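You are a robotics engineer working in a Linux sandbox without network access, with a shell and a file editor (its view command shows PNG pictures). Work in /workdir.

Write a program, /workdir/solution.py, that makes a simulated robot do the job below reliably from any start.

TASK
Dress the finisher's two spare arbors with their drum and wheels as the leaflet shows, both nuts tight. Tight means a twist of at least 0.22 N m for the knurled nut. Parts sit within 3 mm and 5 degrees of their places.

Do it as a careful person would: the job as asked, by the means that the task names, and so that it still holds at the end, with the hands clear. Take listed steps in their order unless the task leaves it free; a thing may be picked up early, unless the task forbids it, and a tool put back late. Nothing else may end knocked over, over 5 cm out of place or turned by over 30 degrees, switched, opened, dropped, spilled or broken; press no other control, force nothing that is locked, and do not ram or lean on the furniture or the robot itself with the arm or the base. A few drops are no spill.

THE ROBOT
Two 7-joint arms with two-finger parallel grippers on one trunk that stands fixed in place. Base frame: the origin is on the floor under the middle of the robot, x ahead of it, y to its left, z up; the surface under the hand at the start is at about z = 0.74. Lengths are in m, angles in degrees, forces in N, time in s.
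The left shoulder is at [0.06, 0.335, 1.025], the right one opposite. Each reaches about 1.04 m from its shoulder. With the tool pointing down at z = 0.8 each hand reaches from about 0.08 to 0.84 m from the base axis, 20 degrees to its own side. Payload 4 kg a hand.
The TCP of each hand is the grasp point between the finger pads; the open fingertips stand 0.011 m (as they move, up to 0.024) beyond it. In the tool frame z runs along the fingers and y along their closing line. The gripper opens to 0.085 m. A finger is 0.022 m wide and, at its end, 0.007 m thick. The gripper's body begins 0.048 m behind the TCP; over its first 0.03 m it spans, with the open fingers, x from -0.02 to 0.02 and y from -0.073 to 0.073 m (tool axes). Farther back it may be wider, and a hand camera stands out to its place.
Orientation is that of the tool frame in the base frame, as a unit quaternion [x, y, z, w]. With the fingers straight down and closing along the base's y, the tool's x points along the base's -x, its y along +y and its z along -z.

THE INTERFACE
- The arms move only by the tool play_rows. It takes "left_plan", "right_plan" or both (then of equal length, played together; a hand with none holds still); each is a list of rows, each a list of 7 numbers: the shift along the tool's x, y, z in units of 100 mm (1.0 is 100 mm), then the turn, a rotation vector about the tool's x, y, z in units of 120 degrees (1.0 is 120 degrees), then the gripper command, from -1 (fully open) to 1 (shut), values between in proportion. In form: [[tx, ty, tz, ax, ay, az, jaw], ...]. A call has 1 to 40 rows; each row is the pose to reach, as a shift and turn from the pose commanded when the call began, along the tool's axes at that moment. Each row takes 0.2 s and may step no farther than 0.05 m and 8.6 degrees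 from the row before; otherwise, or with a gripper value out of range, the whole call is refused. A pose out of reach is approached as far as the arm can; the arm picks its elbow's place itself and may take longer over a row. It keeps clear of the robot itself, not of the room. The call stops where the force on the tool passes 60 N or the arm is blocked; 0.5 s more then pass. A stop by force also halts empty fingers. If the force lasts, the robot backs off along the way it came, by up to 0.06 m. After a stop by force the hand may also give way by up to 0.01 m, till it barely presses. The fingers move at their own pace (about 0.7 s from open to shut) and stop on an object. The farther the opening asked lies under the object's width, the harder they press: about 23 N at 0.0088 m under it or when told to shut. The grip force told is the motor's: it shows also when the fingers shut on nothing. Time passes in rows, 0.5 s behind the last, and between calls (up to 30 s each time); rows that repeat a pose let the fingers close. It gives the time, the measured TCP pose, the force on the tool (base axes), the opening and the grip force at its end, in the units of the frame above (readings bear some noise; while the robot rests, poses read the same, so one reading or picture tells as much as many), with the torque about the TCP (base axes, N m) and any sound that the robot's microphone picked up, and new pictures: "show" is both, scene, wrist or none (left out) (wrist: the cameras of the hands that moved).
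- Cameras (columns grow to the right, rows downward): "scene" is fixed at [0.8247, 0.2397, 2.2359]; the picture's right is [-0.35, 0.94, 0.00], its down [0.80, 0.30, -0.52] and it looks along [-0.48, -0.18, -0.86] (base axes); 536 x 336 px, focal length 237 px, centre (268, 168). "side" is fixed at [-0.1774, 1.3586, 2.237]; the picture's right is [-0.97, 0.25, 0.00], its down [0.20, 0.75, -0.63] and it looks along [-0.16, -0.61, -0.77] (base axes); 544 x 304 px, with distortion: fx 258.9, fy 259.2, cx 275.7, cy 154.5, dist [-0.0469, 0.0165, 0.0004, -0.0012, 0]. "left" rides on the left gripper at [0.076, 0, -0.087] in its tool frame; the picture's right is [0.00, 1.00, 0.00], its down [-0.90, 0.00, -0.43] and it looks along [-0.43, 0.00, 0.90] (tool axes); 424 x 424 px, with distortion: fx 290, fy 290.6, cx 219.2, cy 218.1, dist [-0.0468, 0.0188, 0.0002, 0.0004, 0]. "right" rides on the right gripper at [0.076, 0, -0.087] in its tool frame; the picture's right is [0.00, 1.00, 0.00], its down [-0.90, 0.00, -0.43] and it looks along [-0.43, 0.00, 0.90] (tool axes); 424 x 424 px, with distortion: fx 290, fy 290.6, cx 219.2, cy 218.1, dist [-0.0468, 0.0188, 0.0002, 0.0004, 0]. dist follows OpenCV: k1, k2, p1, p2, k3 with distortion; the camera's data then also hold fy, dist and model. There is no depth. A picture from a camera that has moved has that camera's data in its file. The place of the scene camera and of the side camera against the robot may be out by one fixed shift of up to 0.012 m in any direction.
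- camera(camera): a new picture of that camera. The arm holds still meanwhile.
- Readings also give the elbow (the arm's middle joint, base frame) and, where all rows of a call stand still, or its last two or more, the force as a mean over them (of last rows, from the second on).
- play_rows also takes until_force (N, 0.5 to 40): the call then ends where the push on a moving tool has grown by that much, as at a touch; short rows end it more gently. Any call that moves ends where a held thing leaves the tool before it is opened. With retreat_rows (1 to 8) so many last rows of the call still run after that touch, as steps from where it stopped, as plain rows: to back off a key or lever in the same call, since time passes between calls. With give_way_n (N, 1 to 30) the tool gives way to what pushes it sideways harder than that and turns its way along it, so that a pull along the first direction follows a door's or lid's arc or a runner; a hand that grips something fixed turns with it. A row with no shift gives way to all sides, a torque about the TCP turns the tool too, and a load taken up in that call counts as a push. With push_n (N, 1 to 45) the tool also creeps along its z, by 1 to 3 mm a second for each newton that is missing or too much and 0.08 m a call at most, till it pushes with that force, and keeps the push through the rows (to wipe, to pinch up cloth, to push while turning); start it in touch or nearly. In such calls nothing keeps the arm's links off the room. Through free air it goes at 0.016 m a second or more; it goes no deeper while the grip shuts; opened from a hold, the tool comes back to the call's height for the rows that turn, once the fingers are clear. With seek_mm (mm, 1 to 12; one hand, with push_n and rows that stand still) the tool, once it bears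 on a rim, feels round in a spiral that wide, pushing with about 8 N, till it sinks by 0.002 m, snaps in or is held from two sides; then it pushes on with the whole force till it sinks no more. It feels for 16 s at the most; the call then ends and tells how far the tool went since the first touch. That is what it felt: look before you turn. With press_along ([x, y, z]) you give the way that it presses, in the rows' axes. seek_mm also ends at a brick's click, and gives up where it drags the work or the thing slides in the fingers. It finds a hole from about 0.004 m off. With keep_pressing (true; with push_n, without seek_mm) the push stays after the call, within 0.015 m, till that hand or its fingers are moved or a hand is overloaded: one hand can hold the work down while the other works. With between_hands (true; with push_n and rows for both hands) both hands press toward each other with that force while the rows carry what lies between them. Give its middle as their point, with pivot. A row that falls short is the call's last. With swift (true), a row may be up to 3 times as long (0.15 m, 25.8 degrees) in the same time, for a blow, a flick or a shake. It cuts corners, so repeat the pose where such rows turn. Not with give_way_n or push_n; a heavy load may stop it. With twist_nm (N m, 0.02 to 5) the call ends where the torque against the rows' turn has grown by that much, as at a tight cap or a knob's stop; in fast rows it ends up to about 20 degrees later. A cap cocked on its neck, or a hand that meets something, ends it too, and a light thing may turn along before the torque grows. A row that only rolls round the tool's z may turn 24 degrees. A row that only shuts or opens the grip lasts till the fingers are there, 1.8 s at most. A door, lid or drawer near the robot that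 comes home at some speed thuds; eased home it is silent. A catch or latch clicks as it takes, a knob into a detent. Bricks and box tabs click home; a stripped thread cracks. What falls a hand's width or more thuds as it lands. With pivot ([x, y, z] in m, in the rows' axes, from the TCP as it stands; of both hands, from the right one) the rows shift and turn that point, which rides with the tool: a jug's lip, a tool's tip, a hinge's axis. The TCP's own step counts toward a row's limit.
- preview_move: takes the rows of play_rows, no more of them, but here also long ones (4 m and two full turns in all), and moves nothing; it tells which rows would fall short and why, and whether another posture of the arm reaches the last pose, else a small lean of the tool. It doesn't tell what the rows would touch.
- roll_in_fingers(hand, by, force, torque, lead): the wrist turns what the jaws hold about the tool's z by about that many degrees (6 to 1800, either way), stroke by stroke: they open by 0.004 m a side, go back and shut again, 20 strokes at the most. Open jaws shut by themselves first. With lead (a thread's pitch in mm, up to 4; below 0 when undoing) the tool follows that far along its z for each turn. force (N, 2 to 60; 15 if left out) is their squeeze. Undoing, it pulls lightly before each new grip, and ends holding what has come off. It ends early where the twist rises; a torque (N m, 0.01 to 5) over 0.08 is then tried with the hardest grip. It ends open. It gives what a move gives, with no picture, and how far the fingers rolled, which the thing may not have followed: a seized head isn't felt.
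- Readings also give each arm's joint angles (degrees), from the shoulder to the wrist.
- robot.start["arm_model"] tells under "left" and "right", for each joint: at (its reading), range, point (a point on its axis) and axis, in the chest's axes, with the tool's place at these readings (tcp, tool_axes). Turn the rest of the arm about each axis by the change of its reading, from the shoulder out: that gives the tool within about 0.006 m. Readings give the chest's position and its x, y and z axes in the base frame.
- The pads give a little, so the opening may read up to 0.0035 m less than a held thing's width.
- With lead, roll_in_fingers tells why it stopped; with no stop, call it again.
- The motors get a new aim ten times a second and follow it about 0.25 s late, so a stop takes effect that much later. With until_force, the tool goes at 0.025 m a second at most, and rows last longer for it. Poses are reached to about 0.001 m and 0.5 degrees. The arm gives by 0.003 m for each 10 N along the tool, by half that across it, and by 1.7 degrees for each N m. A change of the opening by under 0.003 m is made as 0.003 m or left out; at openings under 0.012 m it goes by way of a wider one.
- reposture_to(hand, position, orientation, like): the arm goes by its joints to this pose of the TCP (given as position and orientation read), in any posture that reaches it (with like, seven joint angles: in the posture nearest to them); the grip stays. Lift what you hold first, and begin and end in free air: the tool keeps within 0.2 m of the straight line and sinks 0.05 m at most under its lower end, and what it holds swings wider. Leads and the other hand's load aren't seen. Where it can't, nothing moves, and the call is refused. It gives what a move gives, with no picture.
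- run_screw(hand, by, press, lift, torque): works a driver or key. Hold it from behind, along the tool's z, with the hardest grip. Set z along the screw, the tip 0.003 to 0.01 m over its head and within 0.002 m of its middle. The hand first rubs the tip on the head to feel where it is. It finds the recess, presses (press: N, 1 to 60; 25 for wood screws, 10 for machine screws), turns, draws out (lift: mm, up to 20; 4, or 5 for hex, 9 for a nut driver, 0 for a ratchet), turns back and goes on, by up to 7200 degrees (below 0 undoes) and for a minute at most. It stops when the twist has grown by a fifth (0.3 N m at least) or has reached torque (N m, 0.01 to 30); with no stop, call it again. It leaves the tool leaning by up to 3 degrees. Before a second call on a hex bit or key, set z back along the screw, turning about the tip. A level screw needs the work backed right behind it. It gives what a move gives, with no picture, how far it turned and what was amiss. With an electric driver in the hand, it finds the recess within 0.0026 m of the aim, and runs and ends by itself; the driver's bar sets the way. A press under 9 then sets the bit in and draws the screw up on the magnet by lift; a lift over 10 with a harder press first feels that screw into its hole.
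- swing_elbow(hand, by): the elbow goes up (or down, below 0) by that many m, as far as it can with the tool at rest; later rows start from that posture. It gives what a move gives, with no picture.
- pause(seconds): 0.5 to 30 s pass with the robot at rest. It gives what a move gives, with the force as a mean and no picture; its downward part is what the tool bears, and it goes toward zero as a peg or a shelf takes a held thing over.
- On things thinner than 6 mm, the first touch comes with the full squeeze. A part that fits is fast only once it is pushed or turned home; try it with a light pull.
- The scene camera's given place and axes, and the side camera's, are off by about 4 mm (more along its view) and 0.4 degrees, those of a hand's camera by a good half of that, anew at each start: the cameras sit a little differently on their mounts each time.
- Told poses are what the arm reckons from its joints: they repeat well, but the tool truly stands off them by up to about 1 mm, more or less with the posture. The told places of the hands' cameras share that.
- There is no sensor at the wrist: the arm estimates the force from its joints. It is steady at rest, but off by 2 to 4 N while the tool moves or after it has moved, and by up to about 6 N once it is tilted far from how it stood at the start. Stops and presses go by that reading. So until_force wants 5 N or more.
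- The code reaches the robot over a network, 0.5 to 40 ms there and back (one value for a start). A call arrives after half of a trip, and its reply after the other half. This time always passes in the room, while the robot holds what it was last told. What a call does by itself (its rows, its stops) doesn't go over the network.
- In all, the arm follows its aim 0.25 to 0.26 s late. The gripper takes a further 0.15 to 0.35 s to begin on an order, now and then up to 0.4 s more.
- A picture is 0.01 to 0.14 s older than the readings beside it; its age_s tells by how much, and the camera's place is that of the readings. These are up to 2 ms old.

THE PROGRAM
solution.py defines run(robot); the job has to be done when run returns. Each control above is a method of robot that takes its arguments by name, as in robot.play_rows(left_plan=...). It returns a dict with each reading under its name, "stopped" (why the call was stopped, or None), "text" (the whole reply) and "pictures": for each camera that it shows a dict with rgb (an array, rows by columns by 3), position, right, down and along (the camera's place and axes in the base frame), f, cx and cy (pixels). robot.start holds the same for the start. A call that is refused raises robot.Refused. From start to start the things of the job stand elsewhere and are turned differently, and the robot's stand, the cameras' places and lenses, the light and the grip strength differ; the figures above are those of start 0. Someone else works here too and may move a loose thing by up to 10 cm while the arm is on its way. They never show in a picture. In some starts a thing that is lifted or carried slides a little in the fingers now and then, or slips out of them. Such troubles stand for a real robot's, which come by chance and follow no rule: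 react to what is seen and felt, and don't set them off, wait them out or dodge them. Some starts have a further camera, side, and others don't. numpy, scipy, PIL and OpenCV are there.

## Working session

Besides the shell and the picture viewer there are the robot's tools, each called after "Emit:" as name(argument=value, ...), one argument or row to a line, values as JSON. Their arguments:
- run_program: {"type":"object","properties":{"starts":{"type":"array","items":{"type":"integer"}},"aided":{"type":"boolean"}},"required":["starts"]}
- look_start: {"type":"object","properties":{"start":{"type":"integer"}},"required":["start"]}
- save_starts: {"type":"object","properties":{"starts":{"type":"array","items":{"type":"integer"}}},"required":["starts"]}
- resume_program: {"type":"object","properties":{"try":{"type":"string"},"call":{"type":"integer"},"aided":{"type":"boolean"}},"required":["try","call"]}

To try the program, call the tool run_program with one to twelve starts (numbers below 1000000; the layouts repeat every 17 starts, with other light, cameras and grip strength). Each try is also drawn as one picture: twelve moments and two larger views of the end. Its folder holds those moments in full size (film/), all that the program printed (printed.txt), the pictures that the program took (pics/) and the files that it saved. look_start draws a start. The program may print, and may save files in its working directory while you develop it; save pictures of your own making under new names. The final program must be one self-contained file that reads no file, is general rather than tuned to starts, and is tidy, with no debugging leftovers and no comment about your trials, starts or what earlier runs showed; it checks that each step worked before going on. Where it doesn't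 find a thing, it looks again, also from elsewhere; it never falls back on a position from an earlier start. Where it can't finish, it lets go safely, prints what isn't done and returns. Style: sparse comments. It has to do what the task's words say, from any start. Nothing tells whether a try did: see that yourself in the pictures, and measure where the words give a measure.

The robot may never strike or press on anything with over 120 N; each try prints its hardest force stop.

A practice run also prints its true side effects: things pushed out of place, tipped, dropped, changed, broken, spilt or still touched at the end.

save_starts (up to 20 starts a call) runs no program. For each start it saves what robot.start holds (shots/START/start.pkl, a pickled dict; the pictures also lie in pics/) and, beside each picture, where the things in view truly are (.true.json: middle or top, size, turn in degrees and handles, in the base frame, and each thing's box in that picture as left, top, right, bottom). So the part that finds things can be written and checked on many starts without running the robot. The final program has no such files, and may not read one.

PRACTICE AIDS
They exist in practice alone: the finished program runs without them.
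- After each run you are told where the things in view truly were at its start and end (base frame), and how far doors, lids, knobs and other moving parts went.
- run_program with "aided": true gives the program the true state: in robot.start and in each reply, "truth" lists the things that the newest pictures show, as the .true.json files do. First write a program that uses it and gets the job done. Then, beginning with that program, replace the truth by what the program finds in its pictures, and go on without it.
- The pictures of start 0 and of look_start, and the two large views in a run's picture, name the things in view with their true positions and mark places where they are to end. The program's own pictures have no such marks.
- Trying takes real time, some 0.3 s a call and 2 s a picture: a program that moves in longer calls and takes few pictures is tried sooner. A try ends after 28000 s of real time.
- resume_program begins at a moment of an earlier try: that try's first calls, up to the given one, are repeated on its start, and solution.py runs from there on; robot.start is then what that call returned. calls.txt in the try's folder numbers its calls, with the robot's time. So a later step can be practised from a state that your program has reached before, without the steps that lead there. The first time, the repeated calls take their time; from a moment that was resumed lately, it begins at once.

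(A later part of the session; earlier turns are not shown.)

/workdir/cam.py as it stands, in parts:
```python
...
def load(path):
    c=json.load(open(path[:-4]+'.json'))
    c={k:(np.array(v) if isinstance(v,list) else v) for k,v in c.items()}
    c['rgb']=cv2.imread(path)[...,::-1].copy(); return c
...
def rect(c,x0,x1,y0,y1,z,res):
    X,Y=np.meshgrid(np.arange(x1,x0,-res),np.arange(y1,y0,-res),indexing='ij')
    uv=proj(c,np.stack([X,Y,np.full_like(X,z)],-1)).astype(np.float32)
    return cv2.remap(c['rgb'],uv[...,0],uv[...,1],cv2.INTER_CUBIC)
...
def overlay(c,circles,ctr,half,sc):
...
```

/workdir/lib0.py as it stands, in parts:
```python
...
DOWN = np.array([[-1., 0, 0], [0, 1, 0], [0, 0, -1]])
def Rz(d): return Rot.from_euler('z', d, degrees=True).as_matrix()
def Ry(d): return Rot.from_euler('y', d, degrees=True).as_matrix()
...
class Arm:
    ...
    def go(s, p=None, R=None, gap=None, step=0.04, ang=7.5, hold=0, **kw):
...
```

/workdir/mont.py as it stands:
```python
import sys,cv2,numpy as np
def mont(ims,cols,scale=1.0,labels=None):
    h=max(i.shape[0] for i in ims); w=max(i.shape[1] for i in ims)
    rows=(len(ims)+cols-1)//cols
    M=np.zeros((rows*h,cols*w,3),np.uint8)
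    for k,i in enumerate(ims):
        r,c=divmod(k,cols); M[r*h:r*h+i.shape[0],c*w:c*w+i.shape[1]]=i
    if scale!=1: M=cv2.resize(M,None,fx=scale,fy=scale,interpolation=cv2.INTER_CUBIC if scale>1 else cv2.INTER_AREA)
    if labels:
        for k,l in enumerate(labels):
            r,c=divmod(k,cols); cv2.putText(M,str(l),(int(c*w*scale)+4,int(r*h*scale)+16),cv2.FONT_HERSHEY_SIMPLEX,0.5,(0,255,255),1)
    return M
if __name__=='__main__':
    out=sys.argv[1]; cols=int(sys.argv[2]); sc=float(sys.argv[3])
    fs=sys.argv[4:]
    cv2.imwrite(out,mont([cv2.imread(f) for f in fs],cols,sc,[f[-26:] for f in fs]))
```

View /workdir/v/a.png

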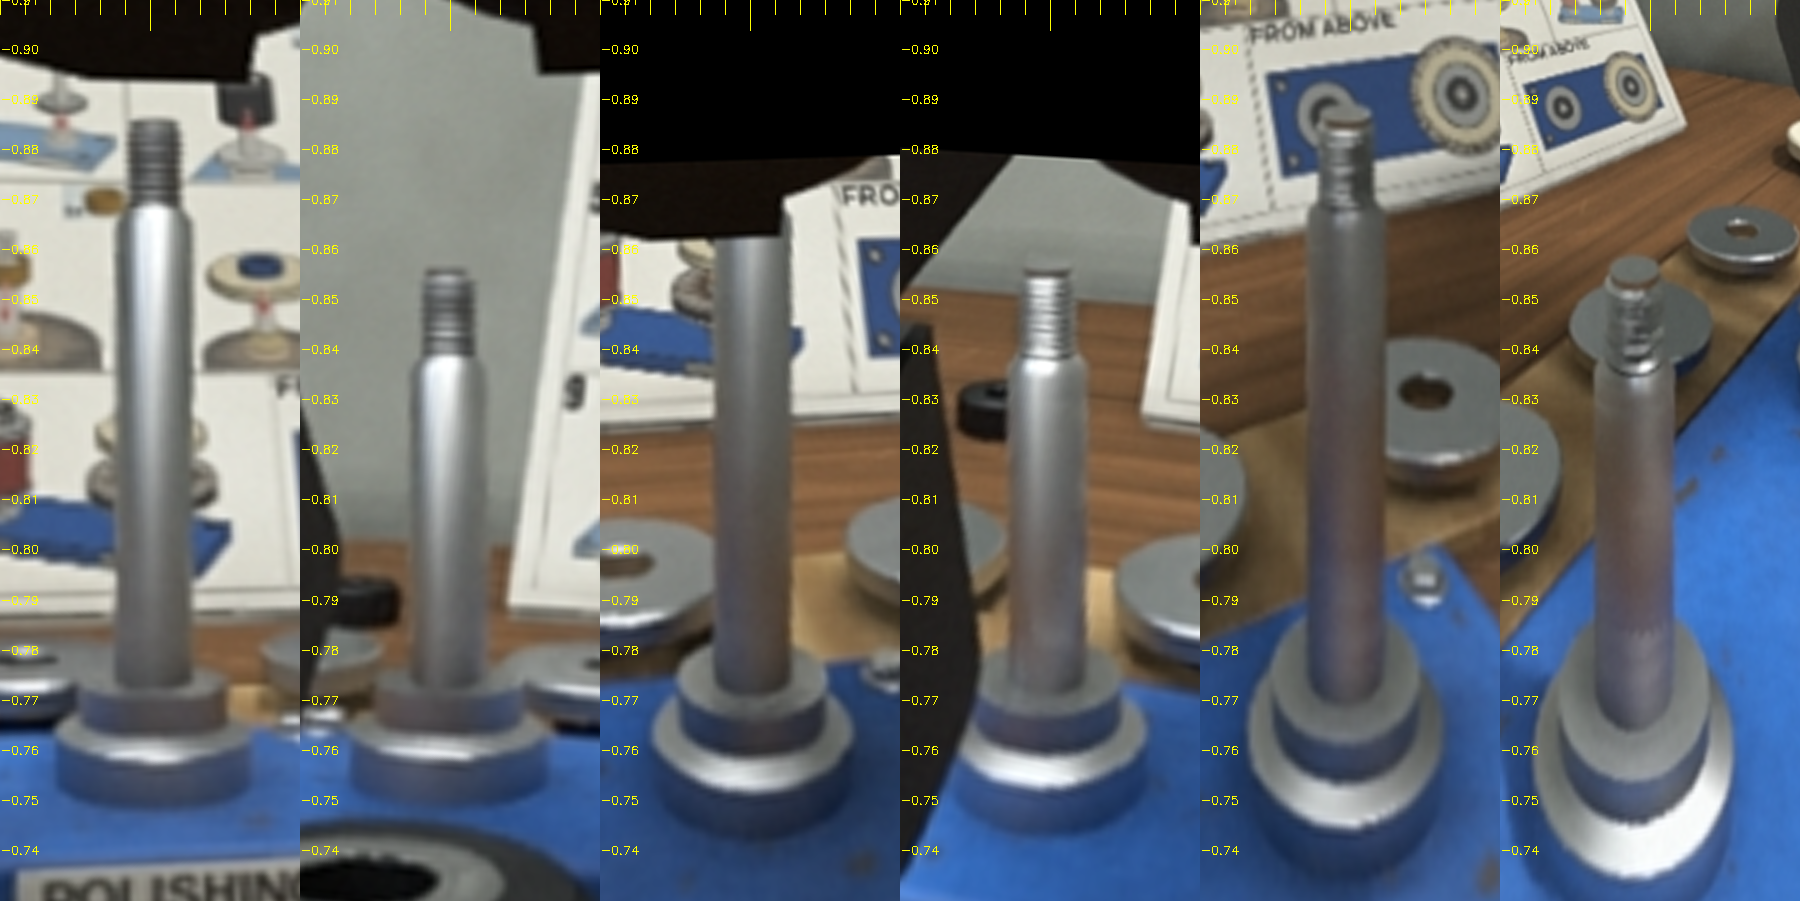

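```bash
cd /workdir; python3 - <<'E'
from cam import *
from mont import mont
d='runs/003_start0/pics/'
def cs(x,y,l): return [(x,y,z,r) for z,r in l]
ims=[]
br=[(0.774,0.018),(0.774,0.009),(0.762,0.018),(0.762,0.052),(0.74,0.052)]
fe=[(0.772,0.018),(0.772,0.009),(0.760,0.018),(0.760,0.044),(0.74,0.044)]
dr=[(0.79,0.009),(0.79,0.0155),(0.79,0.022),(0.786,0.025),(0.74,0.025)]
sl=[(0.789,0.028),(0.789,0.0255),(0.74,0.028)]
sp=[(0.754,0.014),(0.754,0.009),(0.74,0.014)]
nu=[(0.754,0.017),(0.754,0.006),(0.74,0.017)]
e='runs/002_start0/pics/'
for p,x,y,l,h in [(d+'004_right',.475,-.335,br,100),(d+'008_right',.475,-.335,br,70),(d+'016_right',.693,-.413,fe,75),(e+'015_right',.693,-.413,fe,45),(d+'020_right',.449,-.065,dr,60),(e+'015_right',.449,-.065,dr,60),(d+'072_left',.461,.137,sl,70),(d+'076_left',.461,.137,sl,70),(d+'080_left',.591,.101,sp,35),(d+'084_left',.591,.101,sp,35),(d+'091_left',.666,.165,nu,30),(e+'008_right',.839,.063,nu,30)]:
    ims.append(overlay(load(p+'.png'),cs(x,y,l),[x,y,(l[0][0]+0.74)/2],h,225/h))
cv2.imwrite('v/a.png',mont(ims,4))
E
```

```text
(no output)
```

View /workdir/v/a.png

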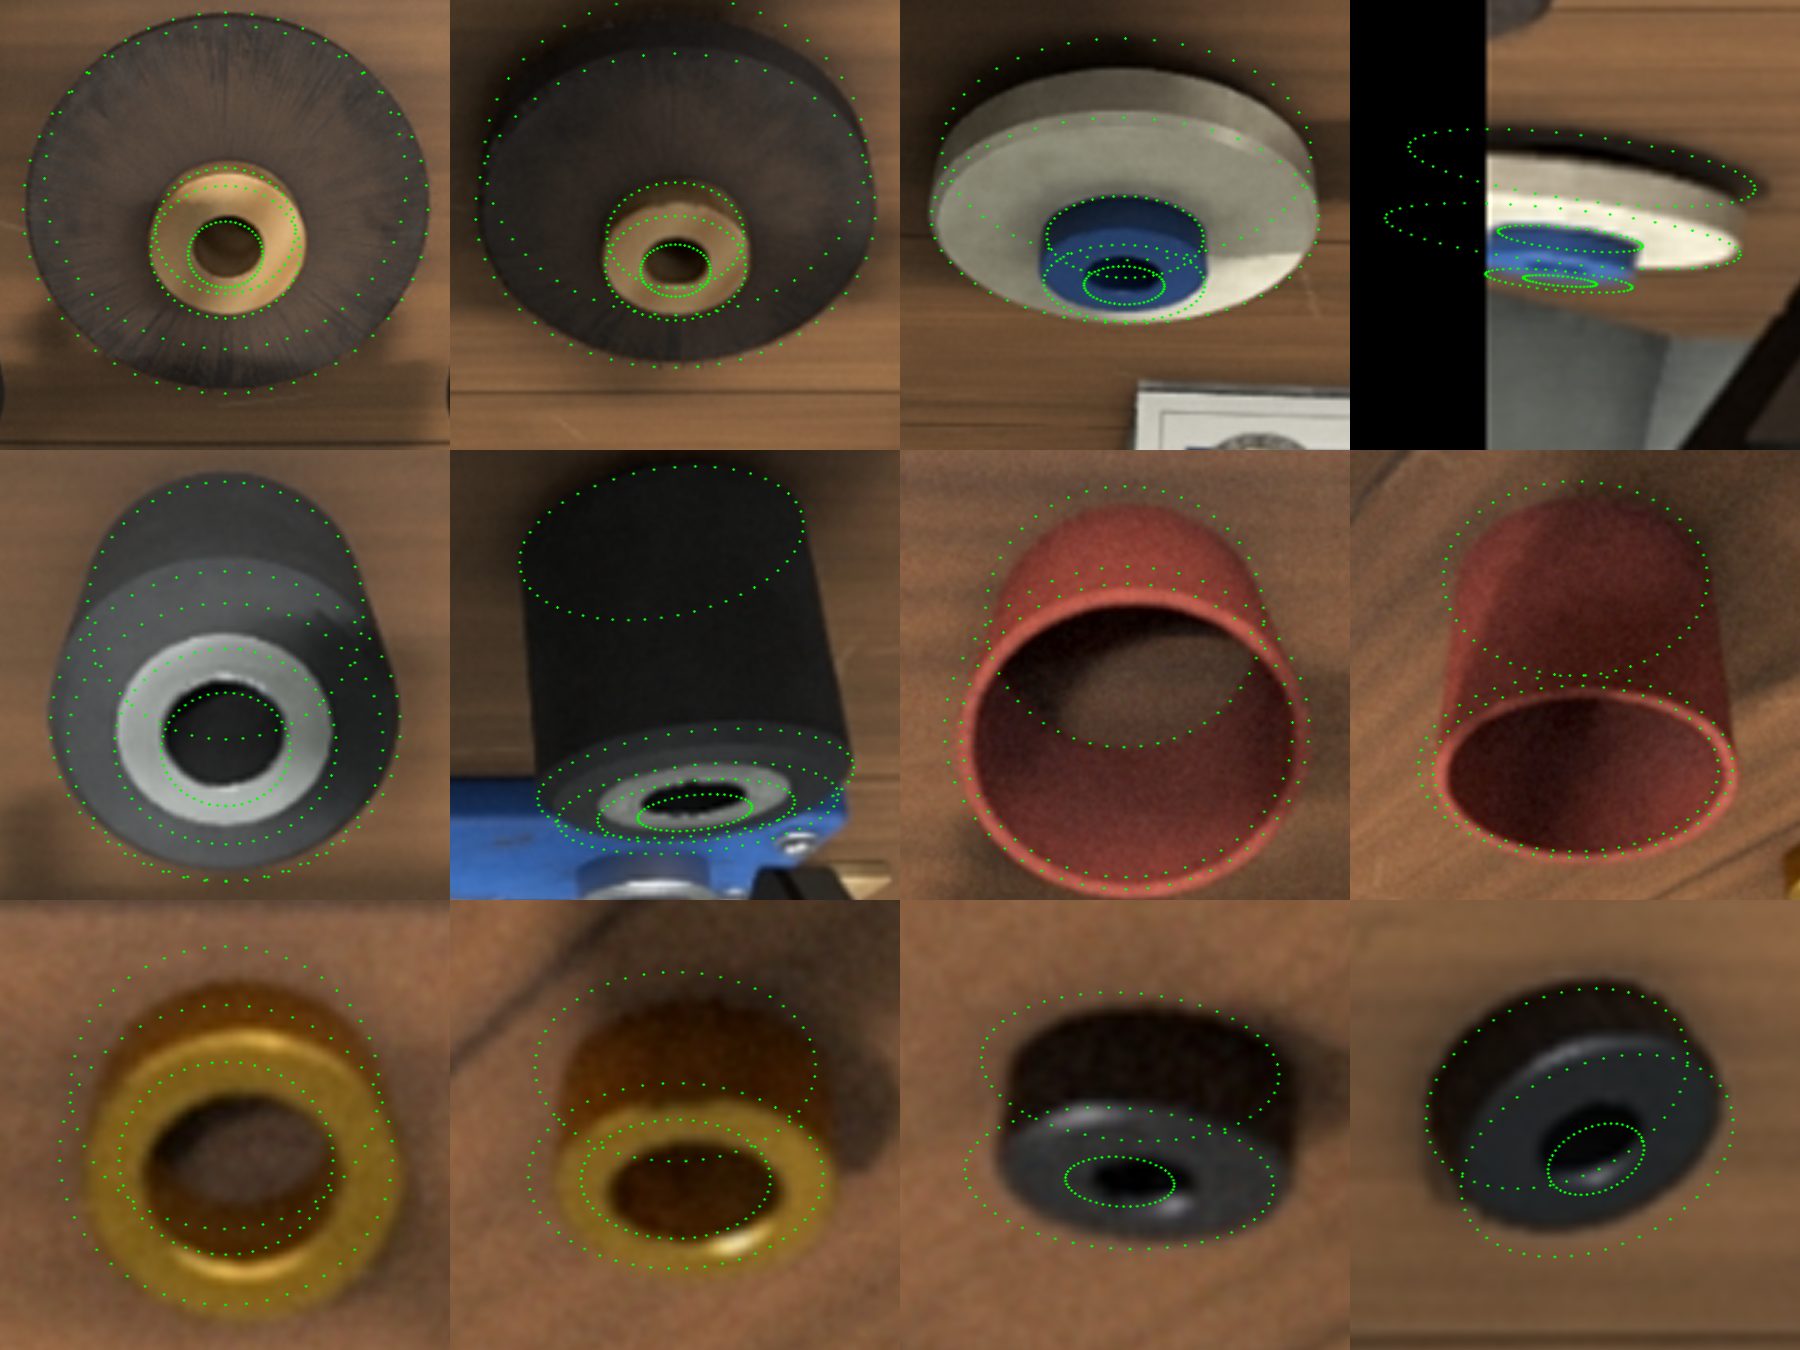

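```bash
cd /workdir
cat lib0.py > solution.py; cat >> solution.py <<'E'
def run(robot):
    L=Arm(robot,'left'); R=Arm(robot,'right')
    L.go([0.35,0.40,1.12],Rz(-30)@DOWN); print(L.last['left_joint angles'],L.last['left_elbow'])
    def g(p,yaw,tilt=0,lean=0,**k):
        o=R.go(p,Rz(lean)@Ry(-tilt)@Rz(yaw-lean)@DOWN,**k)
        print(p,yaw,tilt,lean,'->',o['right_position'],o['right_joint angles'],o['right_elbow'],o['right_wrist_force'],o['stopped'])
        return o
    g([0.5,-0.2,1.0],-60)
    for i in range(3): g([0.5,-0.2,1.0],-60,hold=10)
    g([0.5,-0.2,1.0],-150,show='wrist')
    g([0.6,-0.1,0.96],-150,show='wrist')
    g([0.55,0.1,0.96],-150)
    g([0.4,0.2,0.96],-150)
    g([0.65,-0.4,0.96],-150,show='wrist')
    g([0.65,-0.4,0.96],-90,show='wrist')
    g([0.65,-0.4,0.96],-60,25,-60)
    g([0.6,-0.1,0.96],-30,25,-30)
    g([0.6,-0.1,0.96],-90,25,-90)
    g([0.5,-0.2,1.0],-60)
    o=robot.preview_move(right_plan=[[0,0,0.5,0,0,0,-1],[-3,0,0.5,0,0,0.5,-1]]); print({k:v for k,v in o.items()})
    o=robot.swing_elbow(hand='right',by=0.1); print(o['text'])
    g([0.6,-0.1,0.96],-60)
    g([0.65,-0.4,0.96],-90)
    g([0.5,-0.2,1.0],-60)
    o=robot.reposture_to(hand='right',position=[0.5,-0.2,1.0],orientation=[float(x) for x in Rot.from_matrix(Rz(-150)@DOWN).as_quat()],like=[17,20,0,85,0,75,0]); print(o['text'])
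    R.p=np.array(o['right_position']); R.R=Rot.from_quat(o['right_orientation']).as_matrix()
    g([0.6,-0.1,0.96],-150)
    g([0.65,-0.4,0.96],-150)
    g([0.4,0.2,0.96],-150)
    g([0.5,-0.2,1.0],-60)
    g([0.6,-0.1,1.0],-90,show='wrist')
    g([0.72,-0.1,1.0],-90,20,10,show='wrist')
E
python3 - <<'E'
from cam import *
from mont import mont
ims=[]
for s in (0,1,2,3,5,8,13,16):
    M=None
    for cn in ('left','right'):
        c=load(f'shots/{s}/pics/000_{cn}.png'); im=rect(c,0.25,1.2,-0.8,0.7,0.74,0.0033)[...,::-1].copy()
        if M is None: M=im
        else:
            k=int((0.7+0.03)/0.0033); M[:,k:]=im[:,k:]
    for x in np.arange(0.3,1.2,0.1): cv2.putText(M,'-%.1f'%x,(0,int((1.2-x)/0.0033)+4),0,0.4,(0,255,255))
    for y in np.arange(-0.7,0.7,0.2): cv2.putText(M,'|%.1f'%y,(int((0.7-y)/0.0033)-1,280),0,0.4,(0,255,255))
    ims.append(M)
cv2.imwrite('v/a.png',mont(ims,4,1,(0,1,2,3,5,8,13,16)))
E
```

```text
(no output)
```

Emit:
run_program(
  starts=[2],
  aided=true,
)

```text
start 2: the program ran to its end; ended at 64 s after 27 calls; force stops 0; side effects: none; picture: runs/004_start2/film.png
truly, at the start (base frame, m): steel flange middle [0.776, -0.06, 0.76], turned -95.0 degrees; rubber drum middle [0.512, 0.114, 0.765], turned -76.0 degrees; sanding sleeve middle [0.523, -0.21, 0.765], turned 98.0 degrees; steel flange middle [0.769, -0.15, 0.76], turned -95.0 degrees; steel flange middle [0.761, -0.24, 0.76], turned -95.0 degrees; brush wheel middle [0.451, -0.375, 0.757], turned -2.0 degrees; brass spacer middle [0.665, 0.035, 0.747], turned 82.0 degrees; felt wheel middle [0.675, -0.447, 0.756], turned 75.0 degrees; steel flange middle [0.754, -0.329, 0.76], turned -95.0 degrees; knurled nut middle [0.78, 0.019, 0.747], turned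 178.0 degrees; knurled nut middle [0.682, -0.089, 0.747], turned 82.0 degrees; heel block middle [0.61, 0.22, 0.763], turned -90.0 degrees
truly, at the end (base frame, m): steel flange middle [0.776, -0.06, 0.76], turned -95.0 degrees; rubber drum middle [0.512, 0.114, 0.765], turned -76.0 degrees; sanding sleeve middle [0.523, -0.21, 0.765], turned 98.0 degrees; steel flange middle [0.769, -0.15, 0.76], turned -95.0 degrees; steel flange middle [0.761, -0.24, 0.76], turned -95.0 degrees; brush wheel middle [0.451, -0.375, 0.757], turned -2.0 degrees; brass spacer middle [0.665, 0.035, 0.747], turned 82.0 degrees; felt wheel middle [0.675, -0.447, 0.756], turned 75.0 degrees; steel flange middle [0.754, -0.329, 0.76], turned -95.0 degrees; knurled nut middle [0.78, 0.019, 0.747], turned 178.0 degrees; knurled nut middle [0.682, -0.089, 0.747], turned 82.0 degrees; flange board middle [0.765, -0.195, 0.748], turned -95.0 degrees; leaflet middle [0.933, -0.252, 0.873], turned -91.0 degrees; brass keeper middle [0.75, 0.21, 0.759], turned -90.0 degrees; heel block middle [0.61, 0.22, 0.763], turned -90.0 degrees; thumb nut middle [0.78, 0.26, 0.753], turned -90.0 degrees
elbow: [0.1479, 0.6149, 1.3217]
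right_position: [0.6745, -0.3243, 0.9972]
right_orientation: [0.185, 0.983, 0.004, 0.004]
right_wrist_force: [1.3, -0.5, -1.4]
right_moment: [0.03, 0.15, -0.14]
right_finger_gap: 0.0851
right_finger_force: 0.1
right_joint angles: [162.9, -49.6, 136.6, 48.9, 31.3, 89.9, 144.7]
right_elbow: [0.3679, -0.408, 1.3009]
chest position: [-0.0001, -0.0001, 1.0248]
chest axes: [[1.0, 0.0, 0.0], [0.0, 1.0, 0.0], [0.0, 0.0, 1.0]]
[0.6, -0.1, 0.96] -60 0 0 -> [0.6908, -0.1829, 0.9586] [175.6, -58.8, 124.9, 42.5, 44.6, 92.4, 129.4] [0.417, -0.342, 1.2471] [0.3, -1.0, 0.9] None
[0.65, -0.4, 0.96] -90 0 0 -> [0.7278, -0.2183, 0.9577] [175.4, -69.6, 95.2, 28.2, 75.3, 104.7, 129.1] [0.4519, -0.349, 1.1769] [0.6, -0.3, -0.4] None
[0.5, -0.2, 1.0] -60 0 0 -> [0.4814, -0.2641, 0.9947] [141.6, -60.0, 73.9, 96.0, 58.7, 99.9, 118.8] [0.349, -0.5471, 1.2408] [0.7, -1.0, -0.3] None
t: 50.0
left_position: [0.3497, 0.3997, 1.1205]
left_orientation: [0.257, 0.966, 0.002, 0.0]
left_wrist_force: [-0.7, -1.6, -1.0]
left_moment: [0.28, -0.13, 0.09]
left_finger_gap: 0.0851
left_finger_force: 0.0
left_joint angles: [-69.9, 45.9, -121.8, 93.8, 40.5, 109.4, 163.8]
left_elbow: [0.1479, 0.6149, 1.3217]
right_position: [0.4999, -0.2003, 0.9998]
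right_orientation: [0.965, 0.261, -0.002, 0.0]
right_wrist_force: [3.3, 0.7, -0.6]
right_moment: [-0.17, 0.46, -0.09]
right_finger_gap: 0.0851
right_finger_force: 0.2
right_joint angles: [10.9, 23.2, -7.9, 86.2, 3.3, 71.1, 11.0]
right_elbow: [0.2229, -0.304, 1.4121]
chest position: [-0.0001, -0.0001, 1.0248]
chest axes: [[1.0, 0.0, 0.0], [0.0, 1.0, 0.0], [0.0, 0.0, 1.0]]
[0.6, -0.1, 0.96] -150 0 0 -> [0.6005, -0.0995, 0.9605] [19.6, 42.2, -7.1, 60.5, 4.7, 77.6, 3.8] [0.3279, -0.24, 1.337] [0.8, -2.0, -0.9] None
[0.65, -0.4, 0.96] -150 0 0 -> [0.6493, -0.4008, 0.9603] [-10.0, 43.1, -6.3, 58.8, 4.1, 78.3, 34.3] [0.3411, -0.385, 1.333] [-0.5, 1.1, -0.5] None
[0.4, 0.2, 0.96] -150 0 0 -> [0.4023, 0.2012, 0.9606] [54.4, 49.7, -8.1, 45.8, 6.4, 84.8, -30.5] [0.2511, -0.073, 1.2979] [0.4, -1.9, -0.7] None
[0.5, -0.2, 1.0] -60 0 0 -> [0.5, -0.1995, 1.0006] [-4.9, 25.8, -32.0, 86.1, 13.8, 71.6, 91.1] [0.2391, -0.352, 1.4051] [0.5, -0.6, 0.7] None
[0.6, -0.1, 1.0] -90 0 0 -> [0.6005, -0.1014, 1.0004] [13.3, 42.3, -22.0, 55.3, 14.5, 84.4, 58.6] [0.3348, -0.2709, 1.338] [0.5, 0.4, 0.0] None
[0.72, -0.1, 1.0] -90 20 10 -> [0.7208, -0.1003, 1.0018] [12.5, 43.7, -19.3, 55.5, 20.4, 63.5, 59.0] [0.3429, -0.2729, 1.331] [0.7, 0.8, -0.6] None
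```

```bash
cd /workdir; d=$(ls -d runs/* | tail -1); head -c 4200 $d/printed.txt
```

```text
[-70.3, 46.2, -122.0, 93.6, 40.3, 109.4, 164.0] [0.1469, 0.618, 1.32]
[0.5, -0.2, 1.0] -60 0 0 -> [0.5, -0.2003, 1.0003] [154.1, -36.4, 111.8, 88.0, 33.9, 78.8, 74.9] [0.2871, -0.425, 1.367] [0.0, 1.7, -0.8] None
[0.5, -0.2, 1.0] -60 0 0 -> [0.5, -0.2002, 1.0003] [154.0, -36.4, 111.7, 88.1, 33.9, 78.8, 75.0] [0.2858, -0.4249, 1.3671] [-0.1, 1.8, -0.7] None
[0.5, -0.2, 1.0] -60 0 0 -> [0.5, -0.2002, 1.0003] [154.0, -36.4, 111.7, 88.1, 33.9, 78.8, 75.0] [0.2858, -0.4249, 1.3671] [0.0, 1.7, -0.7] None
[0.5, -0.2, 1.0] -60 0 0 -> [0.5, -0.2002, 1.0003] [154.0, -36.4, 111.7, 88.1, 33.9, 78.8, 75.0] [0.2858, -0.4249, 1.3671] [0.0, 1.8, -0.7] None
[0.5, -0.2, 1.0] -150 0 0 -> [0.4997, -0.1998, 1.0004] [162.8, -28.4, 132.2, 87.8, 21.3, 73.4, -3.5] [0.252, -0.3729, 1.3971] [2.7, 0.8, -1.0] None
[0.6, -0.1, 0.96] -150 0 0 -> [0.6003, -0.1002, 0.96] [175.4, -54.9, 113.6, 62.1, 48.2, 88.8, -19.6] [0.4009, -0.343, 1.2709] [0.1, -0.2, 0.3] None
[0.55, 0.1, 0.96] -150 0 0 -> [0.5961, -0.083, 0.9603] [175.4, -65.6, 90.4, 61.8, 68.1, 100.8, -29.4] [0.44, -0.349, 1.204] [0.8, 0.2, 1.7] None
[0.4, 0.2, 0.96] -150 0 0 -> [0.5704, -0.0679, 0.9598] [175.5, -62.4, 94.3, 66.7, 63.1, 96.8, -33.0] [0.43, -0.347, 1.225] [0.3, -0.6, 0.0] None
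[0.65, -0.4, 0.96] -150 0 0 -> [0.7395, -0.4826, 0.9562] [164.9, -71.6, 103.1, 2.3, 75.6, 107.6, 42.5] [0.447, -0.421, 1.163] [1.3, -1.2, -1.8] None
[0.65, -0.4, 0.96] -90 0 0 -> [0.7393, -0.4836, 0.9566] [163.6, -71.1, 107.6, 5.1, 70.4, 106.9, 101.2] [0.444, -0.429, 1.167] [0.9, 0.4, -0.8] None
[0.65, -0.4, 0.96] -60 25 -60 -> [0.7393, -0.4831, 0.9575] [150.2, -61.4, 109.4, 58.1, 80.8, 87.1, 95.8] [0.3851, -0.4999, 1.2309] [0.6, 0.1, -1.4] None
[0.6, -0.1, 0.96] -30 25 -30 -> [0.6913, -0.1828, 0.958] [169.0, -58.4, 104.4, 73.8, 81.1, 85.9, 90.2] [0.4111, -0.3851, 1.25] [-0.4, -2.4, -2.0] None
[0.6, -0.1, 0.96] -90 25 -90 -> [0.6905, -0.1833, 0.958] [175.2, -67.2, 93.8, 62.5, 92.4, 104.0, 74.8] [0.4449, -0.3501, 1.194] [1.0, 1.1, -1.7] None
[0.5, -0.2, 1.0] -60 0 0 -> [0.6741, -0.3234, 0.998] [155.9, -65.3, 87.2, 49.8, 71.8, 106.6, 129.8] [0.4109, -0.4752, 1.2061] [0.6, -0.7, 0.2] None
{'stopped': None, 'text': 'right hand would fall short: row 2 (row 2: joint 1, 4 at its end (1 is at the shoulder); short by 0.207 m and 41.0 degrees; no clear posture reaches the last pose from here)', 'right hand would fall short': 'row 2 (row 2: joint 1, 4 at its end (1 is at the shoulder); short by 0.207 m and 41.0 degrees; no clear posture reaches the last pose from here)', 'truth': [{'name': 'steel flange', 'centre': [0.776, -0.06, 0.76], 'size': [0.058, 0.058, 0.008], 'yaw': -95.0, 'tilt': 0, 'foot_top_z': [0.756, 0.764]}, {'name': 'rubber drum', 'centre': [0.512, 0.114, 0.765], 'size': [0.05, 0.05, 0.05], 'yaw': -76.0, 'tilt': 0, 'foot_top_z': [0.74, 0.79]}, {'name': 'sanding sleeve', 'centre': [0.523, -0.21, 0.765], 'size': [0.056, 0.056, 0.05], 'yaw': 98.0, 'tilt': 0, 'foot_top_z': [0.74, 0.789]}, {'name': 'steel flange', 'centre': [0.769, -0.15, 0.76], 'size': [0.058, 0.058, 0.008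], 'yaw': -95.0, 'tilt': 0, 'foot_top_z': [0.756, 0.764]}, {'name': 'steel flange', 'centre': [0.761, -0.24, 0.76], 'size': [0.058, 0.058, 0.008], 'yaw': -95.0, 'tilt': 0, 'foot_top_z': [0.756, 0.764]}, {'name': 'brush wheel', 'centre': [0.451, -0.375, 0.757], 'size': [0.104, 0.104, 0.034], 'yaw': -2.0, 'tilt': 0, 'foot_top_z': [0.74, 0.774]}, {'name': 'brass spacer', 'centre': [0.665, 0.035, 0.747], 'size': [0.028, 0.028, 0.014], 'yaw': 82.0, 'tilt': 0, 'foot_top_z': [0.74, 0.754]}, {'name': 'felt wheel', 'centre': [0.675, -0.447, 0.756], 'size': [0.088, 0.088, 0.032], 'yaw': 75.0, 'tilt': 0, 'foot_top_z': [0.74, 0.772]}, {'name': 'steel flange', 'centre': [0.754, -0.329, 0.76], 'size': [0.058, 0.058, 0.008], 'yaw': -95.0, 'tilt': 0, 'foot_top_z': [0.756, 0.764]}, {'name': 'knurled nut', 'centre': [0.78, 0.019, 0.747], 'size': [0.034, 0.034, 0.014], 'yaw': 178.0, 'tilt': 0, 'foot_top_z': [0.74, 0.754]}, {'name': 'knurled nut', 'centre': [0.682, -0.089, 0.747], 'size': [0.034, 0.034, 0.014], 'yaw': 82.0, 'tilt': 0, 'foot_top_z': [0.74, 0.754]}, {'name': 'flange board', 'centre': [0.765, -0.195, 0.748], 'size': [0.335, 0.066, 0.016], 'yaw': -95.
```

View /workdir/v/a.png

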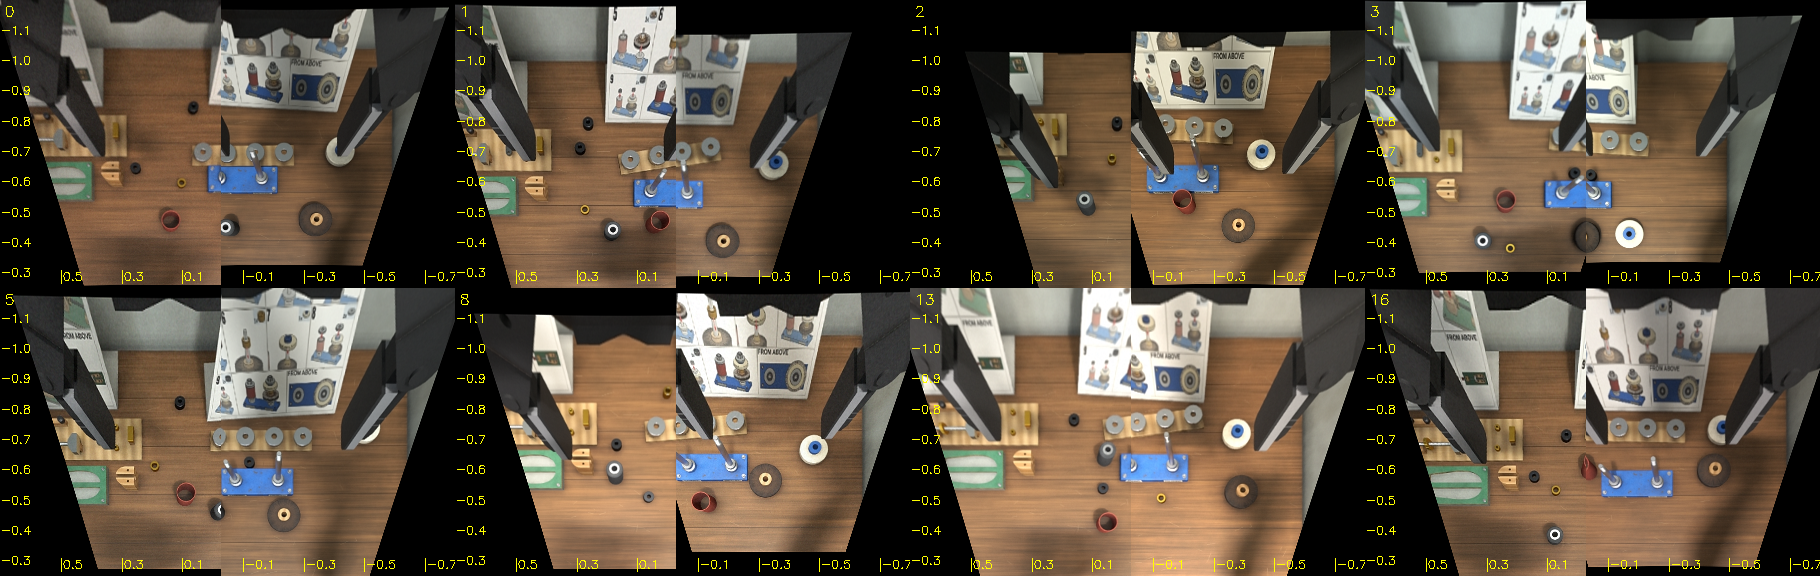

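```bash
cd /workdir
python3 - <<'E'
import pickle
for s in range(17):
    st=pickle.load(open(f'/workdir/shots/{s}/start.pkl','rb')); print(s,st['left_joint angles'],st['right_joint angles'])
E
cat > lib1.py <<'E'
import numpy as np, cv2
from scipy.spatial.transform import Rotation as Rot
TABLE=0.74
DOWN = np.diag([-1., 1, -1])
def attitude(yaw, tilt=0.):
    return Rot.from_euler('ZY', [yaw, -tilt], degrees=True).as_matrix() @ DOWN
def tip(gap): return 0.011+0.053*(np.sqrt(1-(gap/0.114-0.089)**2)-0.754)
class Hand:
    def __init__(s, robot, name):
        s.robot, s.name = robot, name; s.side = 1 if name=='left' else -1
        s.yaw=0.; s.jaw=-1.; s.sync(robot.start)
    def sync(s,o,near=None):
        s.o=o; s.p=np.array(o[s.name+'_position'],float); s.R=Rot.from_quat(o[s.name+'_orientation']).as_matrix()
        y=np.degrees(np.arctan2(-s.R[0,1],s.R[1,1])); near=s.yaw if near is None else near
        s.yaw=near+(y-near+180)%360-180; s.tilt=np.degrees(np.arctan2(-s.R[2,0],-s.R[2,2]))
        s.gap=o[s.name+'_finger_gap']; s.F=np.array(o[s.name+'_wrist_force']); return o
    def go(s,p=None,yaw=None,tilt=None,gap=None,step=0.04,hold=0,**kw):
        p=s.p if p is None else np.array(p,float); yaw=s.yaw if yaw is None else yaw; tilt=s.tilt if tilt is None else tilt
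        if gap is not None: s.jaw=float(np.clip(1-2*gap/0.085,-1,1))
        if abs(yaw-s.yaw)>160: s.go((p+s.p)/2,(yaw+s.yaw)/2,(tilt+s.tilt)/2)
        n=max(1,int(np.ceil(max(np.linalg.norm(p-s.p)/step,np.hypot(yaw-s.yaw,tilt-s.tilt)/7.5))))
        rows=[]
        for k in range(1,n+1):
            f=k/n; R=attitude(s.yaw+f*(yaw-s.yaw),s.tilt+f*(tilt-s.tilt))
            rows.append([*(s.R.T@(p-s.p)*f*10),*(Rot.from_matrix(s.R.T@R).as_rotvec(degrees=True)/120),s.jaw])
        rows+=[rows[-1]]*hold
        o=s.sync(s.robot.play_rows(**{s.name+'_plan':np.array(rows).tolist()},**kw),yaw)
        ex={k:v for k,v in o.items() if k not in STD and v is not None}
        if ex: print('   !',s.name,ex)
        return o
    def grip(s,gap,**kw):
        s.jaw=float(np.clip(1-2*gap/0.085,-1,1))
        o=s.sync(s.robot.play_rows(**{s.name+'_plan':[[0,0,0,0,0,0,s.jaw]]*2},**kw))
        ex={k:v for k,v in o.items() if k not in STD and v is not None}
        if ex: print('   !',s.name,ex)
        return o
    def home(s,p,yaw):
        like=[17,20,0,85,0,75,180+s.side*-yaw] if s.side<0 else [-10,20,0,85,0,75,180-yaw]
        s.sync(s.robot.reposture_to(hand=s.name,position=list(p),orientation=Rot.from_matrix(attitude(yaw)).as_quat().tolist(),like=like),yaw)
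        print(s.name,s.o['t'],s.o[s.name+'_joint angles'],s.o[s.name+'_elbow'],s.o['stopped'])
STD={'text','t','chest position','chest axes','truth','pictures'}|{h+k for h in('left','right') for k in('_position','_orientation','_wrist_force','_moment','_finger_gap','_finger_force','_joint angles','_elbow'," joints allow a turn about the tool's z of")}
E
cat lib1.py > solution.py; cat >> solution.py <<'E'
def tr(o,name,near):
    c=[t for t in o['truth'] if name in t['name']]
    if not c: return None
    t=min(c,key=lambda t:np.linalg.norm(np.array(t['centre'][:2])-near[:2])); return t['centre'],t['tilt'],t['yaw']
def pick(H,name,xy,ztip,w,yaw,tilt=0):
    xy=np.array(xy); z=attitude(yaw,tilt)[:,2]
    g=np.r_[xy,ztip+0.011*abs(np.sin(np.radians(tilt)))]-z*tip(w)
    H.go([*H.p[:2],0.96]); o=H.go([*(g[:2]-z[:2]*0.05),0.95],yaw,tilt,gap=min(0.085,w+0.016)); 
    o=H.go(g-z*0.06,yaw,tilt,show='wrist'); print(name,'truth',tr(o,name,xy))
    H.go(g,yaw,tilt,step=0.02,hold=1); F=H.F; H.grip(w-0.012); o=H.grip(w-0.012,show='wrist')
    print(' gap',H.gap,o[H.name+'_finger_force'],F,H.F,H.p-g)
    off=np.r_[xy,0]-H.p; off=Rot.from_euler('z',-yaw,degrees=True).apply(off)
    H.go(H.p+[0,0,0.05],yaw,tilt,step=0.02); H.go([*(H.p[:2]-[0.03,0]),0.96],yaw,tilt); print(' gap',H.gap)
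    return off
def put(H,name,xy,off,z0,ztop,zseat,w,yaw,tilt=0,zmin=0,force=8):
    o2=Rot.from_euler('z',yaw,degrees=True).apply(off); P=lambda z:np.r_[xy,z0*0+z-z0]-o2
    H.go([*P(0)[:2],0.96],yaw,tilt); H.go(P(ztop+0.004),yaw,tilt,hold=2); o=H.go(P(ztop+0.004),yaw,tilt,hold=2,show='wrist'); print(' above',tr(o,name,xy),H.F,H.p-P(ztop+0.004))
    e=P(zseat-0.003); e[2]=max(e[2],zmin)
    o=H.go(e,yaw,tilt,step=0.005,until_force=force,show='wrist'); print(' down',tr(o,name,xy),H.F,H.p-P(zseat))
def letgo(H,name,xy,w):
    H.grip(min(0.085,w+0.016)); H.grip(min(0.085,w+0.016)); z=H.R[:,2]
    o=H.go(H.p-z*0.04+[0,0,0.02],show='wrist'); print(' left',tr(o,name,xy),o['t'])
def run(robot):
    L=Hand(robot,'left'); R=Hand(robot,'right')
    L.home([0.42,0.30,1.05],90); R.home([0.45,-0.2,1.05],-90)
    L.go([0.45,0.12,1.05],90,45,show='wrist'); L.go(yaw=120,show='wrist'); R.go(yaw=-180); L.go(yaw=90,show='wrist'); L.go([0.42,0.4,1.05],90,0)
    S=np.array([0.602,-0.035]); T=np.array([0.602,-0.165])
    off=pick(R,'flange',[0.687,-0.235],0.7545,0.058,-90); put(R,'flange',T,off,0.756,0.886,0.774,0.058,-90,zmin=0.83); letgo(R,'flange',T,0.058)
    off=pick(R,'flange',[0.683,0.035],0.751,0.058,-45,25); put(R,'flange',S,off,0.756,0.856,0.774,0.058,-45,25); letgo(R,'flange',S,0.058)
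    off=pick(R,'drum',[0.449,-0.065],0.765,0.05,-90); put(R,'drum',S,off,0.74,0.856,0.782,0.05,-90); letgo(R,'drum',S,0.05)
    off=pick(R,'sleeve',[0.461,0.137],0.765,0.055,-90); put(R,'sleeve',S,off,0.74,0.834,0.782,0.055,-90); letgo(R,'sleeve',S,0.055)
    off=pick(R,'brush',[0.475,-0.335],0.765,0.037,-90); put(R,'brush',T,off,0.74,0.886,0.782,0.037,-90); letgo(R,'brush',T,0.037)
    off=pick(R,'spacer',[0.591,0.101],0.743,0.028,-90); put(R,'spacer',T,off,0.74,0.886,0.816,0.028,-90); letgo(R,'spacer',T,0.028)
    off=pick(R,'felt',[0.693,-0.413],0.764,0.037,-90); put(R,'felt',T,off,0.74,0.886,0.830,0.037,-90); letgo(R,'felt',T,0.037)
    R.go([0.5,-0.2,1.0],show='wrist')
E
```

```text
0 [4.2, 16.2, -30.2, 75.8, 8.2, 89.9, 146.6] [-16.1, 23.5, -43.6, 80.0, 16.1, 82.8, 153.0]
1 [-41.7, 25.7, -89.5, 84.8, 25.8, 94.5, 134.4] [17.4, 22.3, -20.7, 80.2, 7.8, 78.9, 141.8]
2 [38.1, 17.8, -7.1, 84.2, 2.2, 78.1, 134.5] [119.5, -40.2, 77.7, 96.7, 39.2, 92.7, 136.7]
3 [-33.4, 27.1, -67.6, 80.1, 24.9, 89.0, 147.7] [-15.7, 26.5, -47.1, 80.8, 19.4, 81.0, 148.7]
4 [-22.1, 22.9, -47.1, 85.6, 16.9, 78.9, 153.9] [2.5, 17.2, -33.5, 74.6, 9.4, 90.9, 145.3]
5 [12.2, 18.9, -23.7, 77.1, 7.5, 85.6, 144.7] [-21.3, 12.9, -51.9, 80.5, 10.1, 91.3, 150.3]
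6 [7.1, 18.7, -30.8, 71.2, 9.5, 92.6, 143.8] [-8.4, 14.6, -41.9, 75.2, 9.7, 93.7, 148.2]
7 [-1.2, 14.6, -31.3, 87.8, 7.6, 79.8, 149.3] [-24.3, 18.2, -61.0, 87.8, 15.9, 83.3, 142.7]
8 [5.5, 18.7, -30.2, 83.6, 9.4, 80.1, 144.0] [-40.7, 32.8, -72.2, 80.3, 31.1, 88.7, 150.9]
9 [2.4, 7.4, -17.7, 85.9, 2.2, 87.0, 159.7] [-1.4, 15.3, -34.3, 80.2, 8.6, 87.1, 147.6]
10 [4.5, 16.4, -30.2, 74.6, 8.3, 91.0, 146.4] [-9.4, 14.2, -41.6, 79.3, 9.4, 90.1, 148.7]
11 [-0.1, 16.3, -35.3, 74.9, 9.5, 91.6, 146.4] [-4.6, 18.9, -42.7, 82.0, 12.8, 84.1, 142.2]
12 [-5.3, 13.3, -33.9, 88.7, 7.5, 80.2, 150.8] [-26.9, 31.6, -65.5, 83.0, 28.7, 83.5, 141.5]
13 [6.2, 12.6, -22.2, 73.7, 4.7, 94.4, 152.6] [-25.2, 11.6, -53.7, 79.4, 9.2, 93.5, 152.6]
14 [-5.6, 17.9, -44.1, 73.9, 12.3, 93.1, 143.5] [-38.2, 30.1, -72.4, 88.0, 28.8, 83.0, 144.5]
15 [-4.8, 16.5, -38.1, 86.7, 10.2, 80.4, 146.0] [-12.3, 28.3, -47.5, 76.9, 20.6, 83.6, 146.1]
16 [35.3, 11.4, -4.7, 75.2, 0.9, 93.4, 140.2] [-44.4, 32.3, -85.3, 81.8, 32.3, 94.5, 142.8]
```

Emit:
run_program(
  starts=[0],
  aided=true,
)

```text
start 0: the program ran to its end; ended at 170 s after 113 calls; force stops 0; side effects: none; picture: runs/005_start0/film.png
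truly, at the start (base frame, m): steel flange middle [0.683, 0.035, 0.76], turned -89.0 degrees; rubber drum middle [0.449, -0.065, 0.765], turned -149.0 degrees; sanding sleeve middle [0.461, 0.137, 0.765], turned -77.0 degrees; steel flange middle [0.685, -0.055, 0.76], turned -89.0 degrees; steel flange middle [0.686, -0.145, 0.76], turned -89.0 degrees; brush wheel middle [0.475, -0.335, 0.757], turned 150.0 degrees; brass spacer middle [0.591, 0.101, 0.747], turned -165.0 degrees; felt wheel middle [0.693, -0.413, 0.756], turned 162.0 degrees; steel flange middle [0.687, -0.235, 0.76], turned -89.0 degrees; knurled nut middle [0.64, 0.251, 0.747], turned -89.0 degrees; knurled nut middle [0.839, 0.063, 0.747], turned 129.0 degrees; flange board middle [0.685, -0.1, 0.748], turned -89.0 degrees; heel block middle [0.61, 0.32, 0.763], turned -90.0 degrees
truly, at the end (base frame, m): steel flange middle [0.605, -0.034, 0.78], turned -85.0 degrees; rubber drum middle [0.605, -0.033, 0.809], turned -145.0 degrees; sanding sleeve middle [0.599, -0.037, 0.849], turned -79.0 degrees; steel flange middle [0.685, -0.055, 0.76], turned -89.0 degrees; steel flange middle [0.686, -0.145, 0.76], turned -89.0 degrees; brush wheel middle [0.605, -0.166, 0.801], turned 157.0 degrees; felt wheel middle [0.605, -0.165, 0.848], turned 157.0 degrees; knurled nut middle [0.64, 0.251, 0.747], turned -89.0 degrees; knurled nut middle [0.839, 0.063, 0.747], turned 129.0 degrees; flange board middle [0.685, -0.1, 0.748], turned -89.0 degrees; heel block middle [0.61, 0.32, 0.763], turned -90.0 degrees; thumb nut middle [0.715, 0.36, 0.753], turned -90.0 degrees; toe link middle [0.75, 0.41, 0.759], turned -90.0 degrees; spreader spindle middle [0.715, 0.577, 0.77], turned -90.0 degrees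; brass keeper middle [0.75, 0.31, 0.759], turned -90.0 degrees
n force': [1.46, 0.08, -0.7], 'right_mean force': [0.24, -2.93, -0.8]}
   ! right {'left_mean force': [1.48, 0.09, -0.72], 'right_mean force': [0.18, -2.98, -0.79]}
 gap 0.0268 22.3 [ 0.5 -2.9 -0.3] [ 0.2 -3.  -0.8] [-1.00000000e-04 -9.00000000e-04 -4.83973786e-04]
 gap 0.0268
   ! right {'left_mean force': [1.27, 0.56, -0.16], 'right_mean force': [1.21, -2.04, -0.65]}
   ! right {'left_mean force': [1.33, 0.59, -0.12], 'right_mean force': [0.54, -3.47, -1.83]}
 above ([0.602, -0.165, 0.897], 1, -164.0) [ 0.6 -3.4 -2. ] [0.     0.0004 0.    ]
   ! right {'stopped': "stopped in row 16 (right hand): the force on the tool changed by as much as was asked; the commanded pose now lies on the row's line, as far along as the tool got", 'stopped in row 16 (right hand)': "the force on the tool changed by as much as was asked; the commanded pose now lies on the row's line, as far along as the tool got"}
 down ([0.605, -0.166, 0.825], 1, -156.0) [ 4.  -1.9 -0.3] [ 0.0027 -0.0004  0.0023]
   ! right {'left_mean force': [0.87, 0.63, 0.15], 'right_mean force': [1.48, -2.53, 0.34]}
   ! right {'left_mean force': [0.81, 0.56, 0.04], 'right_mean force': [-0.23, -2.46, 0.76]}
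 left ([0.605, -0.166, 0.825], 0, -157.0) 147.0
felt truth ([0.693, -0.413, 0.756], 0, 162.0)
   ! right {'left_mean force': [0.22, 0.52, -0.33], 'right_mean force': [1.81, -2.3, 1.15]}
   ! right {'left_mean force': [0.23, 0.5, -0.36], 'right_mean force': [1.83, -2.32, 1.41]}
 gap 0.036 22.7 [ 1.8 -2.2  1.1] [ 1.8 -2.3  1.4] [-0.0003     -0.0001      0.00065345]
 gap 0.036
   ! right {'left_mean force': [0.54, 0.49, -0.58], 'right_mean force': [0.17, -1.1, -0.88]}
   ! right {'left_mean force': [0.56, 0.43, -0.51], 'right_mean force': [0.57, -0.84, -1.31]}
 above ([0.602, -0.165, 0.906], 0, 161.0) [ 0.7 -0.9 -1.4] [-0.0002  0.0005 -0.0002]
   ! right {'stopped': "stopped in row 10 (right hand): the force on the tool changed by as much as was asked; the commanded pose now lies on the row's line, as far along as the tool got", 'stopped in row 10 (right hand)': "the force on the tool changed by as much as was asked; the commanded pose now lies on the row's line, as far along as the tool got"}
 down ([0.605, -0.166, 0.869], 2, 157.0) [ 3.8 -1.5 -0.2] [ 0.0027 -0.0005  0.0224]
   ! right {'left_mean force': [0.19, -0.45, -0.48], 'right_mean force': [3.25, -3.78, 0.29]}
   ! right {'left_mean force': [0.03, -0.62, -0.39], 'right_mean force': [3.2, -4.89, 0.44]}
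 left ([0.605, -0.165, 0.848], 0, 157.0) 168.4
```

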